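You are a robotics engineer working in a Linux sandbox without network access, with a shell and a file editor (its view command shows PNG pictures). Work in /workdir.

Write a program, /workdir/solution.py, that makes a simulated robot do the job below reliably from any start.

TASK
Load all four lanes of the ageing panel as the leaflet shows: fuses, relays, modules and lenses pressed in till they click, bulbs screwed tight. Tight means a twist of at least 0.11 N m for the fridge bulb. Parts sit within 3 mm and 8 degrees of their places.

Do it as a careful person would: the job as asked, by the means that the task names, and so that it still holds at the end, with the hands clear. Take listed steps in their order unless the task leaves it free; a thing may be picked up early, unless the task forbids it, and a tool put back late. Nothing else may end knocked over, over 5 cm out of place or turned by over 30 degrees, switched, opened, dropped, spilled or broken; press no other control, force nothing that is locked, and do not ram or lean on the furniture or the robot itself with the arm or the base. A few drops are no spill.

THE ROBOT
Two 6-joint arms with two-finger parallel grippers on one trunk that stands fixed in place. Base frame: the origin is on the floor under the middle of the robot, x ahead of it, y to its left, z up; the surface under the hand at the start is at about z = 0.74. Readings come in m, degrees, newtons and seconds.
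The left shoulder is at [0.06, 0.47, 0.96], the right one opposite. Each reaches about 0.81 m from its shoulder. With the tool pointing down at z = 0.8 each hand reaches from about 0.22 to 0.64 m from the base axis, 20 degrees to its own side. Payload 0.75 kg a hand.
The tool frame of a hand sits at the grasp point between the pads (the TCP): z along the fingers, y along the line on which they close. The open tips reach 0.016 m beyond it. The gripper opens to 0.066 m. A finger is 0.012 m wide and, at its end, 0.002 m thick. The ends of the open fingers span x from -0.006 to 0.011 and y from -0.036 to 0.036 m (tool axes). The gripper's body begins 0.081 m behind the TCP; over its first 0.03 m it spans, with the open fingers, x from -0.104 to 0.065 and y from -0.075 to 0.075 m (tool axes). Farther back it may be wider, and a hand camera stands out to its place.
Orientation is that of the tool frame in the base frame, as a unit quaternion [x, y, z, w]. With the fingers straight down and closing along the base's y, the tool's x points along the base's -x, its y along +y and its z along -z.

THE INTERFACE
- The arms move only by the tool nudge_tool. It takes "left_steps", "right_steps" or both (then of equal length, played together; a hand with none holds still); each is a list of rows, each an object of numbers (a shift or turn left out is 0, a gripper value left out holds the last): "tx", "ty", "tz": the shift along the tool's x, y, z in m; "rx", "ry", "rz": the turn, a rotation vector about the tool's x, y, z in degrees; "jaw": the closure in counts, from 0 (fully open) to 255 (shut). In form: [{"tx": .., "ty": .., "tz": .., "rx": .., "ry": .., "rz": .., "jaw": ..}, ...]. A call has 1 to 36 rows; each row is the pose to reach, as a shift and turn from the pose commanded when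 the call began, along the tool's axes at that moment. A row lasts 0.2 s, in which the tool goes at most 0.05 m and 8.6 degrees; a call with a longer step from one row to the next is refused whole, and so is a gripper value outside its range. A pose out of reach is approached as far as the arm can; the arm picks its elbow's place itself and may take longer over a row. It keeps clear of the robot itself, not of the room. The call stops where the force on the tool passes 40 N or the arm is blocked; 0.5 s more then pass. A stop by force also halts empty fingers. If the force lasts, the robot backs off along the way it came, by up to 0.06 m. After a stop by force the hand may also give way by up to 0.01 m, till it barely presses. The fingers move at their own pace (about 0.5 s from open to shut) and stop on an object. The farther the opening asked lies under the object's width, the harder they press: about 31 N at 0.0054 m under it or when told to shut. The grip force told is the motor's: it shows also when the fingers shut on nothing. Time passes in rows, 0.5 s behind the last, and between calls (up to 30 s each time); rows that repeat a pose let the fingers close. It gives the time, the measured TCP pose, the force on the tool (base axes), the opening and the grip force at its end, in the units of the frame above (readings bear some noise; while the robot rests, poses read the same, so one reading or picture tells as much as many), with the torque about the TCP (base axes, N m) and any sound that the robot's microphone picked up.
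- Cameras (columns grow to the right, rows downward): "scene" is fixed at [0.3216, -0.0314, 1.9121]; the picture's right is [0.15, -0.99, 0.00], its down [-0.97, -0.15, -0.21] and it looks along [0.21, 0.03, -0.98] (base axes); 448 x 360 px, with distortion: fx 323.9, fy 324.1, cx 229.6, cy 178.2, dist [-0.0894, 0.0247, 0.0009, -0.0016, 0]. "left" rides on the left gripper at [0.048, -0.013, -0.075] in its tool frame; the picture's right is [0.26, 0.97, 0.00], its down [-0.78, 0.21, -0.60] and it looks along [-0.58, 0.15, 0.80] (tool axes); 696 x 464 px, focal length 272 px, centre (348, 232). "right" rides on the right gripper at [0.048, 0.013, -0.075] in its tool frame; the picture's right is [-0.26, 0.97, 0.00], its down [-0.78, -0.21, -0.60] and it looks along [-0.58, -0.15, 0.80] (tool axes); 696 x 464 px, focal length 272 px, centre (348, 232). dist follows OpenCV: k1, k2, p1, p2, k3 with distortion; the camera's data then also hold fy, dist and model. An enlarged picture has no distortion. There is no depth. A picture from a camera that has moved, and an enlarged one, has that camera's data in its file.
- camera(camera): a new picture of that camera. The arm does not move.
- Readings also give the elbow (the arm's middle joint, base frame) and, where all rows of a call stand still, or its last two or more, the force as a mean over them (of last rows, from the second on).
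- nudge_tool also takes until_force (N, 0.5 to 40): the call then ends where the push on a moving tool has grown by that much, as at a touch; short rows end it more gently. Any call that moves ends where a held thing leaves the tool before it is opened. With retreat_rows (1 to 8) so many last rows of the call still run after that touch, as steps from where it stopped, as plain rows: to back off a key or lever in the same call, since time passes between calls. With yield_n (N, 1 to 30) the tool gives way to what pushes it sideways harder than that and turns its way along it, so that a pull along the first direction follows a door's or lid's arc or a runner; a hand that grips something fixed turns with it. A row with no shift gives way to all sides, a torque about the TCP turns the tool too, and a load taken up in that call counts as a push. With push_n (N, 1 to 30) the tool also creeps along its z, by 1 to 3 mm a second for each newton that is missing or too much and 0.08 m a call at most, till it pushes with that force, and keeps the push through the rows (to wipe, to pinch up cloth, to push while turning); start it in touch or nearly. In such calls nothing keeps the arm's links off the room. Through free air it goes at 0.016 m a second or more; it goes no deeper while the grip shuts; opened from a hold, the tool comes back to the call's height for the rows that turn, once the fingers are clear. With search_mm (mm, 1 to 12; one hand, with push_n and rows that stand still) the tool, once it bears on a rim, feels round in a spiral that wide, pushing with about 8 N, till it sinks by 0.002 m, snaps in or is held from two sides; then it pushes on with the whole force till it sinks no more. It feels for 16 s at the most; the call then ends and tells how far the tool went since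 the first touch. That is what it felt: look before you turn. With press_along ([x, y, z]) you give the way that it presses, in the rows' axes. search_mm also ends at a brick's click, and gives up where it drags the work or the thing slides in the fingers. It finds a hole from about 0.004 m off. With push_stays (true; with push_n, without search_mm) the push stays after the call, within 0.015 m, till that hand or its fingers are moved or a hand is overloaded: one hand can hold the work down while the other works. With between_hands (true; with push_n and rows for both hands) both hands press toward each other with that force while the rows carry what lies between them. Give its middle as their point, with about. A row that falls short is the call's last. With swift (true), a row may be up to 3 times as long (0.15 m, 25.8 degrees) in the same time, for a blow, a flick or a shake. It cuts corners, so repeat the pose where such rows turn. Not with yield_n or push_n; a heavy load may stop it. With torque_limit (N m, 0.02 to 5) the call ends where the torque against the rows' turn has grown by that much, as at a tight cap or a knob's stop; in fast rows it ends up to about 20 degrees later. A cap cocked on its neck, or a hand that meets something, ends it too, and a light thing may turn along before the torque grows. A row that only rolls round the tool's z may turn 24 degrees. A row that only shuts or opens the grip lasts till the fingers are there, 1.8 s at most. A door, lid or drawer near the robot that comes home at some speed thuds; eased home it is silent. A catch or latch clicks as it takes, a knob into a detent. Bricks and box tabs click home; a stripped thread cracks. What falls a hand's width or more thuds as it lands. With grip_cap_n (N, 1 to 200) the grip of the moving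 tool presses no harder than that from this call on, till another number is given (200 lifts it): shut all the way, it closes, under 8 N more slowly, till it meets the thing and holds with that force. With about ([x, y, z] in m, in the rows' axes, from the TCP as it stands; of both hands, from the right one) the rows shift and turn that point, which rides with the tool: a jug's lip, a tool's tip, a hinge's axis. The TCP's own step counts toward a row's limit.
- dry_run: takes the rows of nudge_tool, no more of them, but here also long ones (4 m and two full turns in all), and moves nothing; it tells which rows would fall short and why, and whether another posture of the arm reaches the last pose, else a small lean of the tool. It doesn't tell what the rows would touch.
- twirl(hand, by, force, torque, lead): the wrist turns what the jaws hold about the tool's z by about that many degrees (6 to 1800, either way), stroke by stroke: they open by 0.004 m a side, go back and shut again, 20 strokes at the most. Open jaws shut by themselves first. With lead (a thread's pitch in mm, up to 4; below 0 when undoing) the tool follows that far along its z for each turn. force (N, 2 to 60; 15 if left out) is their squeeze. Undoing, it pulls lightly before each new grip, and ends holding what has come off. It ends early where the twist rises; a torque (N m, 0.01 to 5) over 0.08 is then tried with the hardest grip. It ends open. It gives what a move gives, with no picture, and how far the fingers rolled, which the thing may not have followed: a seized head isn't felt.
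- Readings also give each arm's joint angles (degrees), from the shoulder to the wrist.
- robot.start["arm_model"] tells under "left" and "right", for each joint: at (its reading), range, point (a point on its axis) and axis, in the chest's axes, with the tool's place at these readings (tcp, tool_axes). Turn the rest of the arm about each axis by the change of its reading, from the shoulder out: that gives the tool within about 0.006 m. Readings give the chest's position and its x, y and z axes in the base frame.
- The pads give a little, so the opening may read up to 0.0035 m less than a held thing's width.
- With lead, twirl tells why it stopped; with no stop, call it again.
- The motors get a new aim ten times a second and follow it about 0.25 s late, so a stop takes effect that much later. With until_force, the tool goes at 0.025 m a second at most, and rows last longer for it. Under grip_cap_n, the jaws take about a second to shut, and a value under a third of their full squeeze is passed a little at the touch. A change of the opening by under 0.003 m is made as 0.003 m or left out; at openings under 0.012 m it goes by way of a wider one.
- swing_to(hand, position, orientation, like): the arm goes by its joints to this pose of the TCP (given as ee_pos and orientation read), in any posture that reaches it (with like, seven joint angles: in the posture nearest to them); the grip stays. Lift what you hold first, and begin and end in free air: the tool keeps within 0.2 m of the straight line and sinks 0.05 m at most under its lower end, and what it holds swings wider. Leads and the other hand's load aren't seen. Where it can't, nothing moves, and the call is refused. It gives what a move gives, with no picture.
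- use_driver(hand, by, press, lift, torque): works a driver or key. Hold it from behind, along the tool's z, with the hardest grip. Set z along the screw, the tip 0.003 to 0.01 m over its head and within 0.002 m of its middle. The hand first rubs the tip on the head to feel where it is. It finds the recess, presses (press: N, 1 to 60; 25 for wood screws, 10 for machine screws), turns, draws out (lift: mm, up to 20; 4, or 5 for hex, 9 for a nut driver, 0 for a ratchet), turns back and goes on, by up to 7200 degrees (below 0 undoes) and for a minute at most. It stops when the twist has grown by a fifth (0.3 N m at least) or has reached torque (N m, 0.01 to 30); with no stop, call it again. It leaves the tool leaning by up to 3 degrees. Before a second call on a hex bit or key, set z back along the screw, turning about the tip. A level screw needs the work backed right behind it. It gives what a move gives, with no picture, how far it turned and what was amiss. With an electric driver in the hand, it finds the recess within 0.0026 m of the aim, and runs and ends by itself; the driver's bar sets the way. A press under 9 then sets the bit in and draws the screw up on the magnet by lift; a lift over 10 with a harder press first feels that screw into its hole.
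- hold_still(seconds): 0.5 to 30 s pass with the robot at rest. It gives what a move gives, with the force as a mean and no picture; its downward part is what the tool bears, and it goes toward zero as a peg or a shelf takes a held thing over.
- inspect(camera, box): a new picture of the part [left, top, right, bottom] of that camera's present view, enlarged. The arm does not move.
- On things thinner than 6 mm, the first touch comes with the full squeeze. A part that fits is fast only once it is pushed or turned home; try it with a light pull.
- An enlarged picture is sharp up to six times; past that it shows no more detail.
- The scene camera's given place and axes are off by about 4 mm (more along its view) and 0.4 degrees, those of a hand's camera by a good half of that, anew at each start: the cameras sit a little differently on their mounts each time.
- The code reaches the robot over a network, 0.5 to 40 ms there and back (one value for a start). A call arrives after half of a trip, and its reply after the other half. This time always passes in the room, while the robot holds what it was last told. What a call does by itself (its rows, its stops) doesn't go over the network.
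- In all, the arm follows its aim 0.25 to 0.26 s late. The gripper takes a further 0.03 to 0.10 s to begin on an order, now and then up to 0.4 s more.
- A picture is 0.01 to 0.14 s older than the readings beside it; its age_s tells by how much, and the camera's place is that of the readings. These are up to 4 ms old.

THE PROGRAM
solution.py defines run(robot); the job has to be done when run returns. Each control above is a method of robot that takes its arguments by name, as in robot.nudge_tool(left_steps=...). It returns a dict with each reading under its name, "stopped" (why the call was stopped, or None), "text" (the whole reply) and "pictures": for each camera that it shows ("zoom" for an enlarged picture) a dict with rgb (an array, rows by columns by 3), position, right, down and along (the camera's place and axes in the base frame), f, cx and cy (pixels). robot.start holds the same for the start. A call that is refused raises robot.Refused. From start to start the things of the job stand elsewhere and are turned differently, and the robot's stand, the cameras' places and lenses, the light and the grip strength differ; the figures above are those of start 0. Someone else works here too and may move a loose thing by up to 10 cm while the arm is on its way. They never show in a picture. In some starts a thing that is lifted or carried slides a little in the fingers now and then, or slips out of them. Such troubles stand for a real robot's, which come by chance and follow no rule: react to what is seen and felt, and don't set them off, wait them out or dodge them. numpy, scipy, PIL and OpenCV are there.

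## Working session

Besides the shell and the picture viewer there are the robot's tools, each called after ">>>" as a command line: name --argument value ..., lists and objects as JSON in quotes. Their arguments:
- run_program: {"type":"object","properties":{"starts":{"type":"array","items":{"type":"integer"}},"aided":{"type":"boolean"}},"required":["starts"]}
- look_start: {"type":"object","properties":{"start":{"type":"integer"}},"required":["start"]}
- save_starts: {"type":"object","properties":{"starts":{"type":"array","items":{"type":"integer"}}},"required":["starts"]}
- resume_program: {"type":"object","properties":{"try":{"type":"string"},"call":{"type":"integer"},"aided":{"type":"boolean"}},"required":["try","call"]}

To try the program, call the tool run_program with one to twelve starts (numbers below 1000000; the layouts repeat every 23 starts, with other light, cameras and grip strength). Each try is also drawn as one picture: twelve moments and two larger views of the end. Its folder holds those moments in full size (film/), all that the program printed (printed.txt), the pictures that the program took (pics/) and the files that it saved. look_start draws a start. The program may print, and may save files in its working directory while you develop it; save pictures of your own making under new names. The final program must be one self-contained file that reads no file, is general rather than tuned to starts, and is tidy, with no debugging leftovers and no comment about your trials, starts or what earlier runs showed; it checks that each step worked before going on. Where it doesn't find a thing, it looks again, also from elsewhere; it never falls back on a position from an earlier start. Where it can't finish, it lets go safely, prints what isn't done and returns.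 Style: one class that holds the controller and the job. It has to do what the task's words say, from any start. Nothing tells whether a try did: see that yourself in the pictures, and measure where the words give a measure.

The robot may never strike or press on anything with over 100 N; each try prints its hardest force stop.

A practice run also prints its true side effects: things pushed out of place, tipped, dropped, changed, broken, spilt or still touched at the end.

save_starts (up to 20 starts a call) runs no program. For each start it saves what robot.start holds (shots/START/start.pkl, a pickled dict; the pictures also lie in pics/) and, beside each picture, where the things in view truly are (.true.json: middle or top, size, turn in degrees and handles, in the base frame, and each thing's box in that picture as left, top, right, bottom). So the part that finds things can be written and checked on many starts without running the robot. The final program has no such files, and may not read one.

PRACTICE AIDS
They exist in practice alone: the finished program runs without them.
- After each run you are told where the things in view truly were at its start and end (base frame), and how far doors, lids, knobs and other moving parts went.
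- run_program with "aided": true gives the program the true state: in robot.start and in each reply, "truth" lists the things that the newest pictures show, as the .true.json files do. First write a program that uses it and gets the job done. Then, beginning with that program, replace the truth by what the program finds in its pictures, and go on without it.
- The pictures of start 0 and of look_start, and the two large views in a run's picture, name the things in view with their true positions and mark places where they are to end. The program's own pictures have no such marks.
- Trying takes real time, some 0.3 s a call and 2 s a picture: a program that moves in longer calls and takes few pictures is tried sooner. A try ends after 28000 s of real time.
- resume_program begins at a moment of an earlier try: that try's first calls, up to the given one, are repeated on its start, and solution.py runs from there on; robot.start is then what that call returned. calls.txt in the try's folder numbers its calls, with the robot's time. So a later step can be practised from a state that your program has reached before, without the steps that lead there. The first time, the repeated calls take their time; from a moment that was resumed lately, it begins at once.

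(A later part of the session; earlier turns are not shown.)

>>> run_program --starts '[17,18,20,21,22,23,24,25,26,27,28,30]' --aided true

```text
start 17: the program ran to its end; ended at 2107 s after 1334 calls; force stops 0; side effects: none; picture: runs/042_start17/film.png
truly, at the start (base frame, m): banded fuse middle [0.582, 0.291, 0.753], turned -4.0 degrees; banded fuse middle [0.578, 0.233, 0.753], turned -4.0 degrees; banded fuse middle [0.574, 0.178, 0.753], turned -4.0 degrees; banded fuse middle [0.57, 0.118, 0.753], turned -4.0 degrees; blue relay middle [0.387, 0.261, 0.758], turned -98.0 degrees; black relay middle [0.375, 0.054, 0.758], turned -55.0 degrees; black relay middle [0.429, 0.095, 0.758], turned -88.0 degrees; blue relay middle [0.346, 0.155, 0.758], turned -128.0 degrees; chip module middle [0.519, -0.34, 0.746], turned -84.0 degrees; chip module middle [0.448, -0.334, 0.746], turned -116.0 degrees; chip module middle [0.428, -0.483, 0.746], turned -110.0 degrees; chip module middle [0.469, -0.531, 0.746], turned -88.0 degrees; clear lens middle [0.659, -0.325, 0.751], turned -105.0 degrees; orange lens middle [0.502, -0.421, 0.751], turned -125.0 degrees; clear lens middle [0.652, -0.404, 0.751], turned -82.0 degrees; orange lens middle [0.698, -0.556, 0.751], turned -124.0 degrees
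truly, at the end (base frame, m): banded fuse middle [0.521, 0.006, 0.775], turned -90.0 degrees; banded fuse middle [0.521, -0.065, 0.775], turned -90.0 degrees; banded fuse middle [0.521, -0.136, 0.776], turned -90.0 degrees; banded fuse middle [0.521, -0.206, 0.775], turned -90.0 degrees; blue relay middle [0.563, 0.005, 0.782], turned 90.0 degrees; black relay middle [0.562, -0.135, 0.783], turned -91.0 degrees; black relay middle [0.563, -0.066, 0.783], turned -89.0 degrees; blue relay middle [0.563, -0.205, 0.782], turned 91.0 degrees; chip module middle [0.469, 0.005, 0.771], turned 90.0 degrees; chip module middle [0.469, -0.135, 0.771], turned 90.0 degrees; clear lens middle [0.469, 0.005, 0.776], turned 90.0 degrees; orange lens middle [0.469, -0.065, 0.776], turned 89.0 degrees; clear lens middle [0.469, -0.135, 0.776], turned -91.0 degrees; orange lens middle [0.469, -0.205, 0.776], turned 90.0 degrees; fridge bulb middle [0.611, 0.005, 0.799], turned -47.0 degrees; fridge bulb middle [0.611, -0.065, 0.799], turned -154.0 degrees

start 18: the program ran to its end; ended at 1948 s after 1190 calls; force stops 0; side effects: none; picture: runs/042_start18/film.png
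truly, at the start (base frame, m): banded fuse middle [0.599, 0.32, 0.753], turned 2.0 degrees; banded fuse middle [0.601, 0.262, 0.753], turned 2.0 degrees; banded fuse middle [0.603, 0.206, 0.753], turned 2.0 degrees; banded fuse middle [0.605, 0.146, 0.753], turned 2.0 degrees; blue relay middle [0.368, 0.303, 0.758], turned -88.0 degrees; black relay middle [0.368, 0.149, 0.758], turned -126.0 degrees; black relay middle [0.375, 0.06, 0.758], turned -113.0 degrees; blue relay middle [0.371, 0.209, 0.758], turned -97.0 degrees; chip module middle [0.528, -0.324, 0.746], turned -89.0 degrees; chip module middle [0.41, -0.299, 0.746], turned -110.0 degrees; chip module middle [0.404, -0.415, 0.746], turned -70.0 degrees; chip module middle [0.394, -0.516, 0.746], turned -129.0 degrees; clear lens middle [0.515, -0.382, 0.751], turned -81.0 degrees; orange lens middle [0.696, -0.374, 0.751], turned -69.0 degrees; clear lens middle [0.599, -0.409, 0.751], turned -90.0 degrees; orange lens middle [0.558, -0.519, 0.751], turned -118.0 degrees
truly, at the end (base frame, m): banded fuse middle [0.521, 0.005, 0.775], turned -90.0 degrees; banded fuse middle [0.521, -0.065, 0.775], turned -90.0 degrees; banded fuse middle [0.521, -0.135, 0.775], turned -90.0 degrees; banded fuse middle [0.521, -0.205, 0.775], turned -90.0 degrees; blue relay middle [0.563, 0.006, 0.783], turned -89.0 degrees; black relay middle [0.563, -0.064, 0.783], turned 89.0 degrees; black relay middle [0.563, -0.135, 0.782], turned 89.0 degrees; blue relay middle [0.563, -0.204, 0.783], turned -89.0 degrees; chip module middle [0.469, -0.135, 0.771], turned -90.0 degrees; clear lens middle [0.469, 0.005, 0.776], turned -90.0 degrees; orange lens middle [0.469, -0.065, 0.776], turned -91.0 degrees; clear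 lens middle [0.469, -0.135, 0.776], turned -91.0 degrees; orange lens middle [0.469, -0.205, 0.776], turned 90.0 degrees; fridge bulb middle [0.611, 0.005, 0.799], turned -147.0 degrees; fridge bulb middle [0.611, -0.065, 0.799], turned -165.0 degrees; fridge bulb middle [0.611, -0.135, 0.799], turned -164.0 degrees

start 20: the program ran to its end; ended at 2066 s after 1272 calls; force stops 0; side effects: none; picture: runs/042_start20/film.png
truly, at the start (base frame, m): banded fuse middle [0.572, 0.292, 0.753], turned -6.0 degrees; banded fuse middle [0.566, 0.234, 0.753], turned -6.0 degrees; banded fuse middle [0.561, 0.178, 0.753], turned -6.0 degrees; banded fuse middle [0.555, 0.119, 0.753], turned -6.0 degrees; blue relay middle [0.431, 0.307, 0.758], turned -119.0 degrees; black relay middle [0.394, 0.075, 0.758], turned -94.0 degrees; black relay middle [0.35, 0.052, 0.758], turned -64.0 degrees; blue relay middle [0.502, 0.278, 0.758], turned -101.0 degrees; chip module middle [0.511, -0.339, 0.746], turned -106.0 degrees; chip module middle [0.389, -0.279, 0.746], turned -98.0 degrees; chip module middle [0.394, -0.426, 0.746], turned -57.0 degrees; chip module middle [0.525, -0.565, 0.746], turned -126.0 degrees; clear lens middle [0.6, -0.298, 0.751], turned -95.0 degrees; orange lens middle [0.578, -0.45, 0.751], turned -93.0 degrees; clear lens middle [0.703, -0.394, 0.751], turned -108.0 degrees; orange lens middle [0.617, -0.518, 0.751], turned -67.0 degrees
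truly, at the end (base frame, m): banded fuse middle [0.521, 0.004, 0.775], turned -90.0 degrees; banded fuse middle [0.521, -0.065, 0.775], turned -90.0 degrees; banded fuse middle [0.521, -0.135, 0.775], turned -90.0 degrees; banded fuse middle [0.521, -0.205, 0.775], turned -90.0 degrees; blue relay middle [0.563, 0.005, 0.782], turned 91.0 degrees; black relay middle [0.563, -0.065, 0.782], turned -89.0 degrees; black relay middle [0.563, -0.135, 0.782], turned -91.0 degrees; blue relay middle [0.563, -0.205, 0.782], turned 90.0 degrees; chip module middle [0.469, 0.005, 0.771], turned 90.0 degrees; chip module middle [0.469, -0.135, 0.771], turned -90.0 degrees; clear lens middle [0.469, 0.005, 0.776], turned 91.0 degrees; orange lens middle [0.469, -0.065, 0.776], turned -91.0 degrees; clear lens middle [0.469, -0.135, 0.776], turned 90.0 degrees; orange lens middle [0.469, -0.205, 0.776], turned -91.0 degrees; fridge bulb middle [0.611, 0.005, 0.799], turned -61.0 degrees; fridge bulb middle [0.611, -0.065, 0.799], turned -165.0 degrees

start 21: the program ran to its end; ended at 2168 s after 1347 calls; force stops 0; side effects: none; picture: runs/042_start21/film.png
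truly, at the start (base frame, m): banded fuse middle [0.558, 0.347, 0.753], turned -6.0 degrees; banded fuse middle [0.552, 0.289, 0.753], turned -6.0 degrees; banded fuse middle [0.547, 0.234, 0.753], turned -6.0 degrees; banded fuse middle [0.541, 0.174, 0.753], turned -6.0 degrees; blue relay middle [0.44, 0.186, 0.758], turned -117.0 degrees; black relay middle [0.432, 0.132, 0.758], turned -89.0 degrees; black relay middle [0.465, 0.087, 0.758], turned -91.0 degrees; blue relay middle [0.373, 0.246, 0.758], turned -95.0 degrees; chip module middle [0.384, -0.315, 0.746], turned -56.0 degrees; chip module middle [0.513, -0.358, 0.746], turned -57.0 degrees; chip module middle [0.401, -0.394, 0.746], turned -60.0 degrees; chip module middle [0.461, -0.547, 0.746], turned -97.0 degrees; clear lens middle [0.693, -0.327, 0.751], turned -91.0 degrees; orange lens middle [0.678, -0.394, 0.751], turned -71.0 degrees; clear lens middle [0.593, -0.398, 0.751], turned -100.0 degrees; orange lens middle [0.678, -0.471, 0.751], turned -95.0 degrees
truly, at the end (base frame, m): banded fuse middle [0.521, 0.005, 0.775], turned -90.0 degrees; banded fuse middle [0.521, -0.065, 0.775], turned -90.0 degrees; banded fuse middle [0.521, -0.136, 0.775], turned -90.0 degrees; banded fuse middle [0.521, -0.206, 0.775], turned -90.0 degrees; blue relay middle [0.563, -0.205, 0.782], turned 90.0 degrees; black relay middle [0.562, -0.065, 0.783], turned -91.0 degrees; black relay middle [0.563, -0.136, 0.783], turned -89.0 degrees; blue relay middle [0.564, 0.006, 0.783], turned -89.0 degrees; chip module middle [0.469, 0.005, 0.771], turned -90.0 degrees; chip module middle [0.469, -0.135, 0.771], turned -90.0 degrees; clear lens middle [0.469, 0.005, 0.776], turned -90.0 degrees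; orange lens middle [0.469, -0.065, 0.776], turned -91.0 degrees; clear lens middle [0.469, -0.135, 0.776], turned 90.0 degrees; orange lens middle [0.469, -0.205, 0.776], turned -90.0 degrees; fridge bulb middle [0.611, 0.005, 0.799], turned -153.0 degrees; fridge bulb middle [0.611, -0.065, 0.799], turned -69.0 degrees

start 22: the program ran to its end; ended at 1969 s after 1199 calls; force stops 0; side effects: none; picture: runs/042_start22/film.png
truly, at the start (base frame, m): banded fuse middle [0.542, 0.319, 0.753], turned 7.0 degrees; banded fuse middle [0.549, 0.262, 0.753], turned 7.0 degrees; banded fuse middle [0.555, 0.206, 0.753], turned 7.0 degrees; banded fuse middle [0.562, 0.147, 0.753], turned 7.0 degrees; blue relay middle [0.418, 0.254, 0.758], turned -85.0 degrees; black relay middle [0.397, 0.124, 0.758], turned -86.0 degrees; black relay middle [0.448, 0.132, 0.758], turned -87.0 degrees; blue relay middle [0.459, 0.215, 0.758], turned -75.0 degrees; chip module middle [0.427, -0.309, 0.746], turned -83.0 degrees; chip module middle [0.426, -0.39, 0.746], turned -68.0 degrees; chip module middle [0.455, -0.463, 0.746], turned -77.0 degrees; chip module middle [0.37, -0.48, 0.746], turned -94.0 degrees; clear lens middle [0.688, -0.308, 0.751], turned -119.0 degrees; orange lens middle [0.684, -0.462, 0.751], turned -106.0 degrees; clear lens middle [0.715, -0.386, 0.751], turned -80.0 degrees; orange lens middle [0.472, -0.552, 0.751], turned -109.0 degrees
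truly, at the end (base frame, m): banded fuse middle [0.521, 0.006, 0.775], turned -90.0 degrees; banded fuse middle [0.521, -0.066, 0.775], turned -90.0 degrees; banded fuse middle [0.521, -0.135, 0.775], turned -90.0 degrees; banded fuse middle [0.521, -0.205, 0.775], turned -90.0 degrees; blue relay middle [0.563, 0.006, 0.783], turned -89.0 degrees; black relay middle [0.563, -0.136, 0.783], turned -89.0 degrees; black relay middle [0.563, -0.065, 0.783], turned -92.0 degrees; blue relay middle [0.563, -0.205, 0.782], turned -89.0 degrees; chip module middle [0.469, 0.005, 0.771], turned -89.0 degrees; chip module middle [0.469, -0.135, 0.771], turned -90.0 degrees; clear lens middle [0.469, 0.005, 0.776], turned 90.0 degrees; orange lens middle [0.469, -0.065, 0.776], turned 90.0 degrees; clear lens middle [0.469, -0.135, 0.776], turned -91.0 degrees; orange lens middle [0.469, -0.205, 0.776], turned 90.0 degrees; fridge bulb middle [0.611, 0.005, 0.799], turned -152.0 degrees; fridge bulb middle [0.611, -0.065, 0.799], turned -164.0 degrees

start 23: the program ran to its end; ended at 1838 s after 1091 calls; force stops 0; side effects: none; picture: runs/042_start23/film.png
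truly, at the start (base frame, m): banded fuse middle [0.544, 0.303, 0.753], turned 12.0 degrees; banded fuse middle [0.556, 0.247, 0.753], turned 12.0 degrees; banded fuse middle [0.567, 0.192, 0.753], turned 12.0 degrees; banded fuse middle [0.579, 0.133, 0.753], turned 12.0 degrees; blue relay middle [0.349, 0.263, 0.758], turned -117.0 degrees; black relay middle [0.361, 0.069, 0.758], turned -86.0 degrees; black relay middle [0.352, 0.02, 0.758], turned -123.0 degrees; blue relay middle [0.471, 0.199, 0.758], turned -109.0 degrees; chip module middle [0.446, -0.334, 0.746], turned -121.0 degrees; chip module middle [0.511, -0.371, 0.746], turned -100.0 degrees; chip module middle [0.393, -0.405, 0.746], turned -88.0 degrees; chip module middle [0.421, -0.515, 0.746], turned -80.0 degrees; clear lens middle [0.584, -0.338, 0.751], turned -86.0 degrees; orange lens middle [0.683, -0.37, 0.751], turned -106.0 degrees; clear lens middle [0.587, -0.444, 0.751], turned -91.0 degrees; orange lens middle [0.662, -0.528, 0.751], turned -76.0 degrees
truly, at the end (base frame, m): banded fuse middle [0.521, 0.006, 0.775], turned -90.0 degrees; banded fuse middle [0.521, -0.065, 0.775], turned -90.0 degrees; banded fuse middle [0.521, -0.136, 0.775], turned -90.0 degrees; banded fuse middle [0.521, -0.206, 0.775], turned -90.0 degrees; blue relay middle [0.563, 0.005, 0.782], turned 91.0 degrees; black relay middle [0.563, -0.066, 0.783], turned -91.0 degrees; black relay middle [0.563, -0.135, 0.782], turned 90.0 degrees; blue relay middle [0.563, -0.204, 0.783], turned 91.0 degrees; chip module middle [0.469, 0.005, 0.771], turned 90.0 degrees; chip module middle [0.469, -0.135, 0.771], turned -90.0 degrees; clear lens middle [0.469, 0.005, 0.776], turned -90.0 degrees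; orange lens middle [0.469, -0.065, 0.776], turned 90.0 degrees; clear lens middle [0.469, -0.135, 0.776], turned -91.0 degrees; orange lens middle [0.469, -0.205, 0.776], turned -91.0 degrees; fridge bulb middle [0.611, 0.005, 0.799], turned -157.0 degrees; fridge bulb middle [0.611, -0.065, 0.799], turned -171.0 degrees

start 24: the program ran to its end; ended at 2026 s after 1233 calls; force stops 0; side effects: none; picture: runs/042_start24/film.png
truly, at the start (base frame, m): banded fuse middle [0.542, 0.314, 0.753], turned 12.0 degrees; banded fuse middle [0.554, 0.257, 0.753], turned 12.0 degrees; banded fuse middle [0.565, 0.202, 0.753], turned 12.0 degrees; banded fuse middle [0.578, 0.143, 0.753], turned 12.0 degrees; blue relay middle [0.44, 0.195, 0.758], turned -71.0 degrees; black relay middle [0.379, 0.057, 0.758], turned -88.0 degrees; black relay middle [0.423, 0.144, 0.758], turned -70.0 degrees; blue relay middle [0.384, 0.225, 0.758], turned -90.0 degrees; chip module middle [0.375, -0.322, 0.746], turned -53.0 degrees; chip module middle [0.394, -0.396, 0.746], turned -94.0 degrees; chip module middle [0.511, -0.327, 0.746], turned -92.0 degrees; chip module middle [0.407, -0.548, 0.746], turned -56.0 degrees; clear lens middle [0.594, -0.306, 0.751], turned -98.0 degrees; orange lens middle [0.716, -0.414, 0.751], turned -96.0 degrees; clear lens middle [0.594, -0.392, 0.751], turned -121.0 degrees; orange lens middle [0.629, -0.469, 0.751], turned -70.0 degrees
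truly, at the end (base frame, m): banded fuse middle [0.521, 0.006, 0.775], turned -90.0 degrees; banded fuse middle [0.521, -0.066, 0.775], turned -90.0 degrees; banded fuse middle [0.521, -0.136, 0.775], turned -90.0 degrees; banded fuse middle [0.521, -0.205, 0.775], turned -90.0 degrees; blue relay middle [0.563, -0.205, 0.782], turned -88.0 degrees; black relay middle [0.563, -0.136, 0.783], turned -89.0 degrees; black relay middle [0.563, -0.066, 0.783], turned -91.0 degrees; blue relay middle [0.563, 0.005, 0.782], turned -89.0 degrees; chip module middle [0.469, 0.005, 0.771], turned -90.0 degrees; chip module middle [0.469, -0.135, 0.771], turned -90.0 degrees; clear lens middle [0.469, 0.005, 0.776], turned 90.0 degrees; orange lens middle [0.469, -0.065, 0.776], turned -91.0 degrees; clear lens middle [0.469, -0.135, 0.776], turned 90.0 degrees; orange lens middle [0.469, -0.205, 0.776], turned -90.0 degrees; fridge bulb middle [0.611, 0.005, 0.799], turned -155.0 degrees; fridge bulb middle [0.611, -0.065, 0.799], turned 175.0 degrees

start 25: the program ran to its end; ended at 1916 s after 1094 calls; force stops 0; side effects: none; picture: runs/042_start25/film.png
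truly, at the start (base frame, m): banded fuse middle [0.538, 0.327, 0.753], turned 3.0 degrees; banded fuse middle [0.542, 0.269, 0.753], turned 3.0 degrees; banded fuse middle [0.545, 0.213, 0.753], turned 3.0 degrees; banded fuse middle [0.549, 0.153, 0.753], turned 3.0 degrees; blue relay middle [0.393, 0.329, 0.758], turned -84.0 degrees; black relay middle [0.402, 0.157, 0.758], turned -88.0 degrees; black relay middle [0.447, 0.096, 0.758], turned -69.0 degrees; blue relay middle [0.473, 0.194, 0.758], turned -103.0 degrees; chip module middle [0.504, -0.331, 0.746], turned -111.0 degrees; chip module middle [0.435, -0.288, 0.746], turned -109.0 degrees; chip module middle [0.457, -0.389, 0.746], turned -103.0 degrees; chip module middle [0.499, -0.514, 0.746], turned -124.0 degrees; clear lens middle [0.631, -0.289, 0.751], turned -73.0 degrees; orange lens middle [0.703, -0.359, 0.751], turned -107.0 degrees; clear lens middle [0.572, -0.413, 0.751], turned -68.0 degrees; orange lens middle [0.723, -0.481, 0.751], turned -101.0 degrees
truly, at the end (base frame, m): banded fuse middle [0.521, 0.005, 0.775], turned -90.0 degrees; banded fuse middle [0.521, -0.065, 0.775], turned -90.0 degrees; banded fuse middle [0.521, -0.135, 0.775], turned -90.0 degrees; banded fuse middle [0.521, -0.206, 0.775], turned -90.0 degrees; blue relay middle [0.564, 0.006, 0.783], turned -89.0 degrees; black relay middle [0.563, -0.066, 0.783], turned -91.0 degrees; black relay middle [0.562, -0.135, 0.783], turned -91.0 degrees; blue relay middle [0.563, -0.205, 0.783], turned 91.0 degrees; chip module middle [0.469, 0.005, 0.771], turned 89.0 degrees; chip module middle [0.469, -0.135, 0.771], turned -90.0 degrees; clear lens middle [0.469, 0.005, 0.776], turned -90.0 degrees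; orange lens middle [0.469, -0.065, 0.776], turned 90.0 degrees; clear lens middle [0.469, -0.135, 0.776], turned -91.0 degrees; orange lens middle [0.469, -0.205, 0.776], turned -91.0 degrees; fridge bulb middle [0.611, 0.005, 0.799], turned -45.0 degrees; fridge bulb middle [0.611, -0.065, 0.799], turned -135.0 degrees

start 26: the program ran to its end; ended at 1881 s after 1130 calls; force stops 0; side effects: none; picture: runs/042_start26/film.png
truly, at the start (base frame, m): banded fuse middle [0.543, 0.304, 0.753], turned 7.0 degrees; banded fuse middle [0.55, 0.247, 0.753], turned 7.0 degrees; banded fuse middle [0.557, 0.191, 0.753], turned 7.0 degrees; banded fuse middle [0.564, 0.131, 0.753], turned 7.0 degrees; blue relay middle [0.398, 0.282, 0.758], turned -78.0 degrees; black relay middle [0.372, 0.081, 0.758], turned -88.0 degrees; black relay middle [0.468, 0.095, 0.758], turned -92.0 degrees; blue relay middle [0.486, 0.158, 0.758], turned -60.0 degrees; chip module middle [0.506, -0.333, 0.746], turned -73.0 degrees; chip module middle [0.435, -0.415, 0.746], turned -92.0 degrees; chip module middle [0.512, -0.42, 0.746], turned -66.0 degrees; chip module middle [0.391, -0.471, 0.746], turned -60.0 degrees; clear lens middle [0.596, -0.341, 0.751], turned -86.0 degrees; orange lens middle [0.683, -0.355, 0.751], turned -71.0 degrees; clear lens middle [0.657, -0.43, 0.751], turned -79.0 degrees; orange lens middle [0.576, -0.488, 0.751], turned -61.0 degrees
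truly, at the end (base frame, m): banded fuse middle [0.521, 0.006, 0.775], turned -90.0 degrees; banded fuse middle [0.521, -0.064, 0.775], turned -90.0 degrees; banded fuse middle [0.521, -0.135, 0.775], turned -90.0 degrees; banded fuse middle [0.521, -0.205, 0.775], turned -90.0 degrees; blue relay middle [0.563, 0.006, 0.783], turned -90.0 degrees; black relay middle [0.563, -0.134, 0.783], turned 91.0 degrees; black relay middle [0.563, -0.065, 0.782], turned -90.0 degrees; blue relay middle [0.563, -0.205, 0.783], turned -89.0 degrees; chip module middle [0.469, 0.005, 0.771], turned -90.0 degrees; chip module middle [0.469, -0.135, 0.771], turned -90.0 degrees; clear lens middle [0.469, 0.005, 0.776], turned -90.0 degrees; orange lens middle [0.469, -0.065, 0.776], turned -91.0 degrees; clear lens middle [0.469, -0.135, 0.776], turned -90.0 degrees; orange lens middle [0.469, -0.205, 0.776], turned -90.0 degrees; fridge bulb middle [0.611, 0.005, 0.799], turned -153.0 degrees; fridge bulb middle [0.611, -0.065, 0.799], turned -154.0 degrees

start 27: the program ran to its end; ended at 2089 s after 1241 calls; force stops 0; side effects: none; picture: runs/042_start27/film.png
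truly, at the start (base frame, m): banded fuse middle [0.567, 0.3, 0.753], turned -10.0 degrees; banded fuse middle [0.557, 0.243, 0.753], turned -10.0 degrees; banded fuse middle [0.548, 0.188, 0.753], turned -10.0 degrees; banded fuse middle [0.538, 0.129, 0.753], turned -10.0 degrees; blue relay middle [0.35, 0.166, 0.758], turned -101.0 degrees; black relay middle [0.416, 0.111, 0.758], turned -119.0 degrees; black relay middle [0.47, 0.097, 0.758], turned -75.0 degrees; blue relay middle [0.428, 0.226, 0.758], turned -121.0 degrees; chip module middle [0.442, -0.306, 0.746], turned -62.0 degrees; chip module middle [0.41, -0.417, 0.746], turned -59.0 degrees; chip module middle [0.521, -0.37, 0.746], turned -77.0 degrees; chip module middle [0.473, -0.553, 0.746], turned -119.0 degrees; clear lens middle [0.603, -0.3, 0.751], turned -74.0 degrees; orange lens middle [0.672, -0.466, 0.751], turned -104.0 degrees; clear lens middle [0.59, -0.382, 0.751], turned -89.0 degrees; orange lens middle [0.462, -0.484, 0.751], turned -79.0 degrees
truly, at the end (base frame, m): banded fuse middle [0.521, 0.006, 0.775], turned -90.0 degrees; banded fuse middle [0.521, -0.065, 0.775], turned -90.0 degrees; banded fuse middle [0.521, -0.136, 0.775], turned -90.0 degrees; banded fuse middle [0.521, -0.206, 0.775], turned -90.0 degrees; blue relay middle [0.563, -0.204, 0.783], turned 91.0 degrees; black relay middle [0.563, -0.065, 0.782], turned 89.0 degrees; black relay middle [0.563, -0.135, 0.782], turned -91.0 degrees; blue relay middle [0.563, 0.006, 0.783], turned 91.0 degrees; chip module middle [0.469, 0.005, 0.771], turned -89.0 degrees; chip module middle [0.469, -0.135, 0.771], turned -90.0 degrees; clear lens middle [0.469, 0.005, 0.776], turned -91.0 degrees; orange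 lens middle [0.469, -0.065, 0.776], turned 90.0 degrees; clear lens middle [0.469, -0.135, 0.776], turned -90.0 degrees; orange lens middle [0.469, -0.205, 0.776], turned -89.0 degrees; fridge bulb middle [0.611, 0.005, 0.799], turned -139.0 degrees; fridge bulb middle [0.611, -0.065, 0.799], turned 178.0 degrees

start 28: the program ran to its end; ended at 2033 s after 1241 calls; force stops 0; side effects: none; picture: runs/042_start28/film.png
truly, at the start (base frame, m): banded fuse middle [0.571, 0.308, 0.753], turned -3.0 degrees; banded fuse middle [0.568, 0.25, 0.753], turned -3.0 degrees; banded fuse middle [0.565, 0.195, 0.753], turned -3.0 degrees; banded fuse middle [0.562, 0.135, 0.753], turned -3.0 degrees; blue relay middle [0.447, 0.3, 0.758], turned -97.0 degrees; black relay middle [0.396, 0.142, 0.758], turned -109.0 degrees; black relay middle [0.441, 0.099, 0.758], turned -98.0 degrees; blue relay middle [0.369, 0.202, 0.758], turned -95.0 degrees; chip module middle [0.429, -0.309, 0.746], turned -55.0 degrees; chip module middle [0.375, -0.391, 0.746], turned -115.0 degrees; chip module middle [0.475, -0.455, 0.746], turned -54.0 degrees; chip module middle [0.47, -0.389, 0.746], turned -55.0 degrees; clear lens middle [0.658, -0.335, 0.751], turned -76.0 degrees; orange lens middle [0.692, -0.431, 0.751], turned -113.0 degrees; clear lens middle [0.557, -0.381, 0.751], turned -92.0 degrees; orange lens middle [0.527, -0.521, 0.751], turned -107.0 degrees
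truly, at the end (base frame, m): banded fuse middle [0.521, 0.005, 0.775], turned -90.0 degrees; banded fuse middle [0.521, -0.066, 0.775], turned -90.0 degrees; banded fuse middle [0.521, -0.136, 0.775], turned -90.0 degrees; banded fuse middle [0.521, -0.205, 0.775], turned -90.0 degrees; blue relay middle [0.563, 0.006, 0.783], turned -89.0 degrees; black relay middle [0.562, -0.065, 0.783], turned 90.0 degrees; black relay middle [0.563, -0.135, 0.782], turned -89.0 degrees; blue relay middle [0.563, -0.205, 0.783], turned -89.0 degrees; chip module middle [0.469, 0.005, 0.771], turned -90.0 degrees; chip module middle [0.469, -0.135, 0.771], turned 90.0 degrees; clear lens middle [0.469, 0.005, 0.776], turned -91.0 degrees; orange lens middle [0.469, -0.065, 0.776], turned 90.0 degrees; clear lens middle [0.469, -0.135, 0.776], turned -91.0 degrees; orange lens middle [0.469, -0.205, 0.776], turned 90.0 degrees; fridge bulb middle [0.611, 0.005, 0.799], turned -154.0 degrees; fridge bulb middle [0.611, -0.065, 0.799], turned -170.0 degrees

start 30: the program ran to its end; ended at 2260 s after 1396 calls; force stops 1, the hardest at 40 N; side effects: none; picture: runs/042_start30/film.png
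truly, at the start (base frame, m): banded fuse middle [0.546, 0.323, 0.753], turned 8.0 degrees; banded fuse middle [0.554, 0.266, 0.753], turned 8.0 degrees; banded fuse middle [0.562, 0.21, 0.753], turned 8.0 degrees; banded fuse middle [0.571, 0.151, 0.753], turned 8.0 degrees; blue relay middle [0.369, 0.214, 0.758], turned -121.0 degrees; black relay middle [0.438, 0.122, 0.758], turned -108.0 degrees; black relay middle [0.489, 0.147, 0.758], turned -68.0 degrees; blue relay middle [0.431, 0.214, 0.758], turned -117.0 degrees; chip module middle [0.375, -0.268, 0.746], turned -77.0 degrees; chip module middle [0.511, -0.381, 0.746], turned -53.0 degrees; chip module middle [0.413, -0.451, 0.746], turned -91.0 degrees; chip module middle [0.45, -0.501, 0.746], turned -79.0 degrees; clear lens middle [0.685, -0.328, 0.751], turned -89.0 degrees; orange lens middle [0.713, -0.418, 0.751], turned -110.0 degrees; clear lens middle [0.563, -0.31, 0.751], turned -79.0 degrees; orange lens middle [0.626, -0.538, 0.751], turned -89.0 degrees
truly, at the end (base frame, m): banded fuse middle [0.521, 0.005, 0.775], turned -90.0 degrees; banded fuse middle [0.521, -0.066, 0.775], turned -90.0 degrees; banded fuse middle [0.521, -0.136, 0.775], turned -90.0 degrees; banded fuse middle [0.521, -0.206, 0.775], turned -90.0 degrees; blue relay middle [0.563, 0.005, 0.782], turned 91.0 degrees; black relay middle [0.563, -0.136, 0.783], turned 91.0 degrees; black relay middle [0.563, -0.066, 0.783], turned -90.0 degrees; blue relay middle [0.563, -0.204, 0.783], turned 91.0 degrees; chip module middle [0.469, 0.005, 0.771], turned -90.0 degrees; chip module middle [0.469, -0.135, 0.771], turned -90.0 degrees; clear lens middle [0.469, 0.005, 0.776], turned -91.0 degrees; orange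 lens middle [0.469, -0.065, 0.776], turned 90.0 degrees; clear lens middle [0.469, -0.135, 0.776], turned -90.0 degrees; orange lens middle [0.469, -0.205, 0.776], turned -90.0 degrees; fridge bulb middle [0.611, 0.005, 0.799], turned -87.0 degrees; fridge bulb middle [0.611, -0.065, 0.799], turned -173.0 degrees
```

```bash
cd /workdir && cat dev/odd.py && for r in runs/042_*; do echo "$r snaps $(grep -c snap $r/dev.txt) pops $(grep -c 'pop' $r/dev.txt) thuds $(grep -c thud $r/dev.txt) troubles $(grep TROUBLE $r/dev.txt | awk '{print $2}' | tr '\n' ' ') printed: $(cat $r/printed.txt | tr '\n' ' ')"; done
```

```text
import sys,subprocess,re,glob
run=sys.argv[1]; W=int(sys.argv[2]) if len(sys.argv)>2 else 260
for d in sorted(glob.glob('/workdir/runs/%03d_start*'%int(run)),key=lambda d:int(d.split('start')[-1])):
    st=d.split('start')[-1]
    if len(sys.argv)>3 and st not in sys.argv[3:]: continue
    out=subprocess.run(['python3','/workdir/dev/brief.py',run+':'+st,'0','999','5000'],capture_output=True,text=True).stdout.split('\n')
    txt='\n'.join(out); print('--- start',st,'snaps',txt.count('SNAP'),'carries',len(re.findall(r'#\d+ [lr] c',txt)),'pops',txt.count('POP'),'thud',txt.count('THUD'),'slip',txt.count('SLIP'),open(d+'/printed.txt').read().strip()[-120:].replace('\n','; '))
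    head=''
    for l in out:
        if l.startswith('=='): head=l[3:]; continue
        l=re.sub(r' f\((0\.[89]\d|1\.00),[^)]*\)','',l).strip()
        strokes=l.count(' z')
        if re.search(r'TROUBLE|THUD|POP|SLIP|FSTOP|none|LEANT|REACH|CRACK| f\(|h\(',l) or l.count('[')>3 or l.count(' H(')>1 or strokes>22:
            print('  ',head,l if len(l)<W else l[:W*2//3]+' ... '+l[-W//3:])
runs/042_start17 snaps 16 pops 0 thuds 0 troubles find carry  printed: 
runs/042_start18 snaps 16 pops 0 thuds 0 troubles  printed: 
runs/042_start20 snaps 16 pops 0 thuds 0 troubles carry find carry  printed: 
runs/042_start21 snaps 16 pops 0 thuds 0 troubles find  printed: 
runs/042_start22 snaps 16 pops 0 thuds 0 troubles  printed: 
runs/042_start23 snaps 16 pops 0 thuds 0 troubles  printed: 
runs/042_start24 snaps 16 pops 1 thuds 0 troubles home  printed: 
runs/042_start25 snaps 16 pops 0 thuds 0 troubles  printed: 
runs/042_start26 snaps 16 pops 0 thuds 0 troubles  printed: 
runs/042_start27 snaps 16 pops 0 thuds 0 troubles carry  printed: 
runs/042_start28 snaps 16 pops 0 thuds 0 troubles  printed: 
runs/042_start30 snaps 16 pops 0 thuds 0 troubles carry home carry lens  printed: 
```

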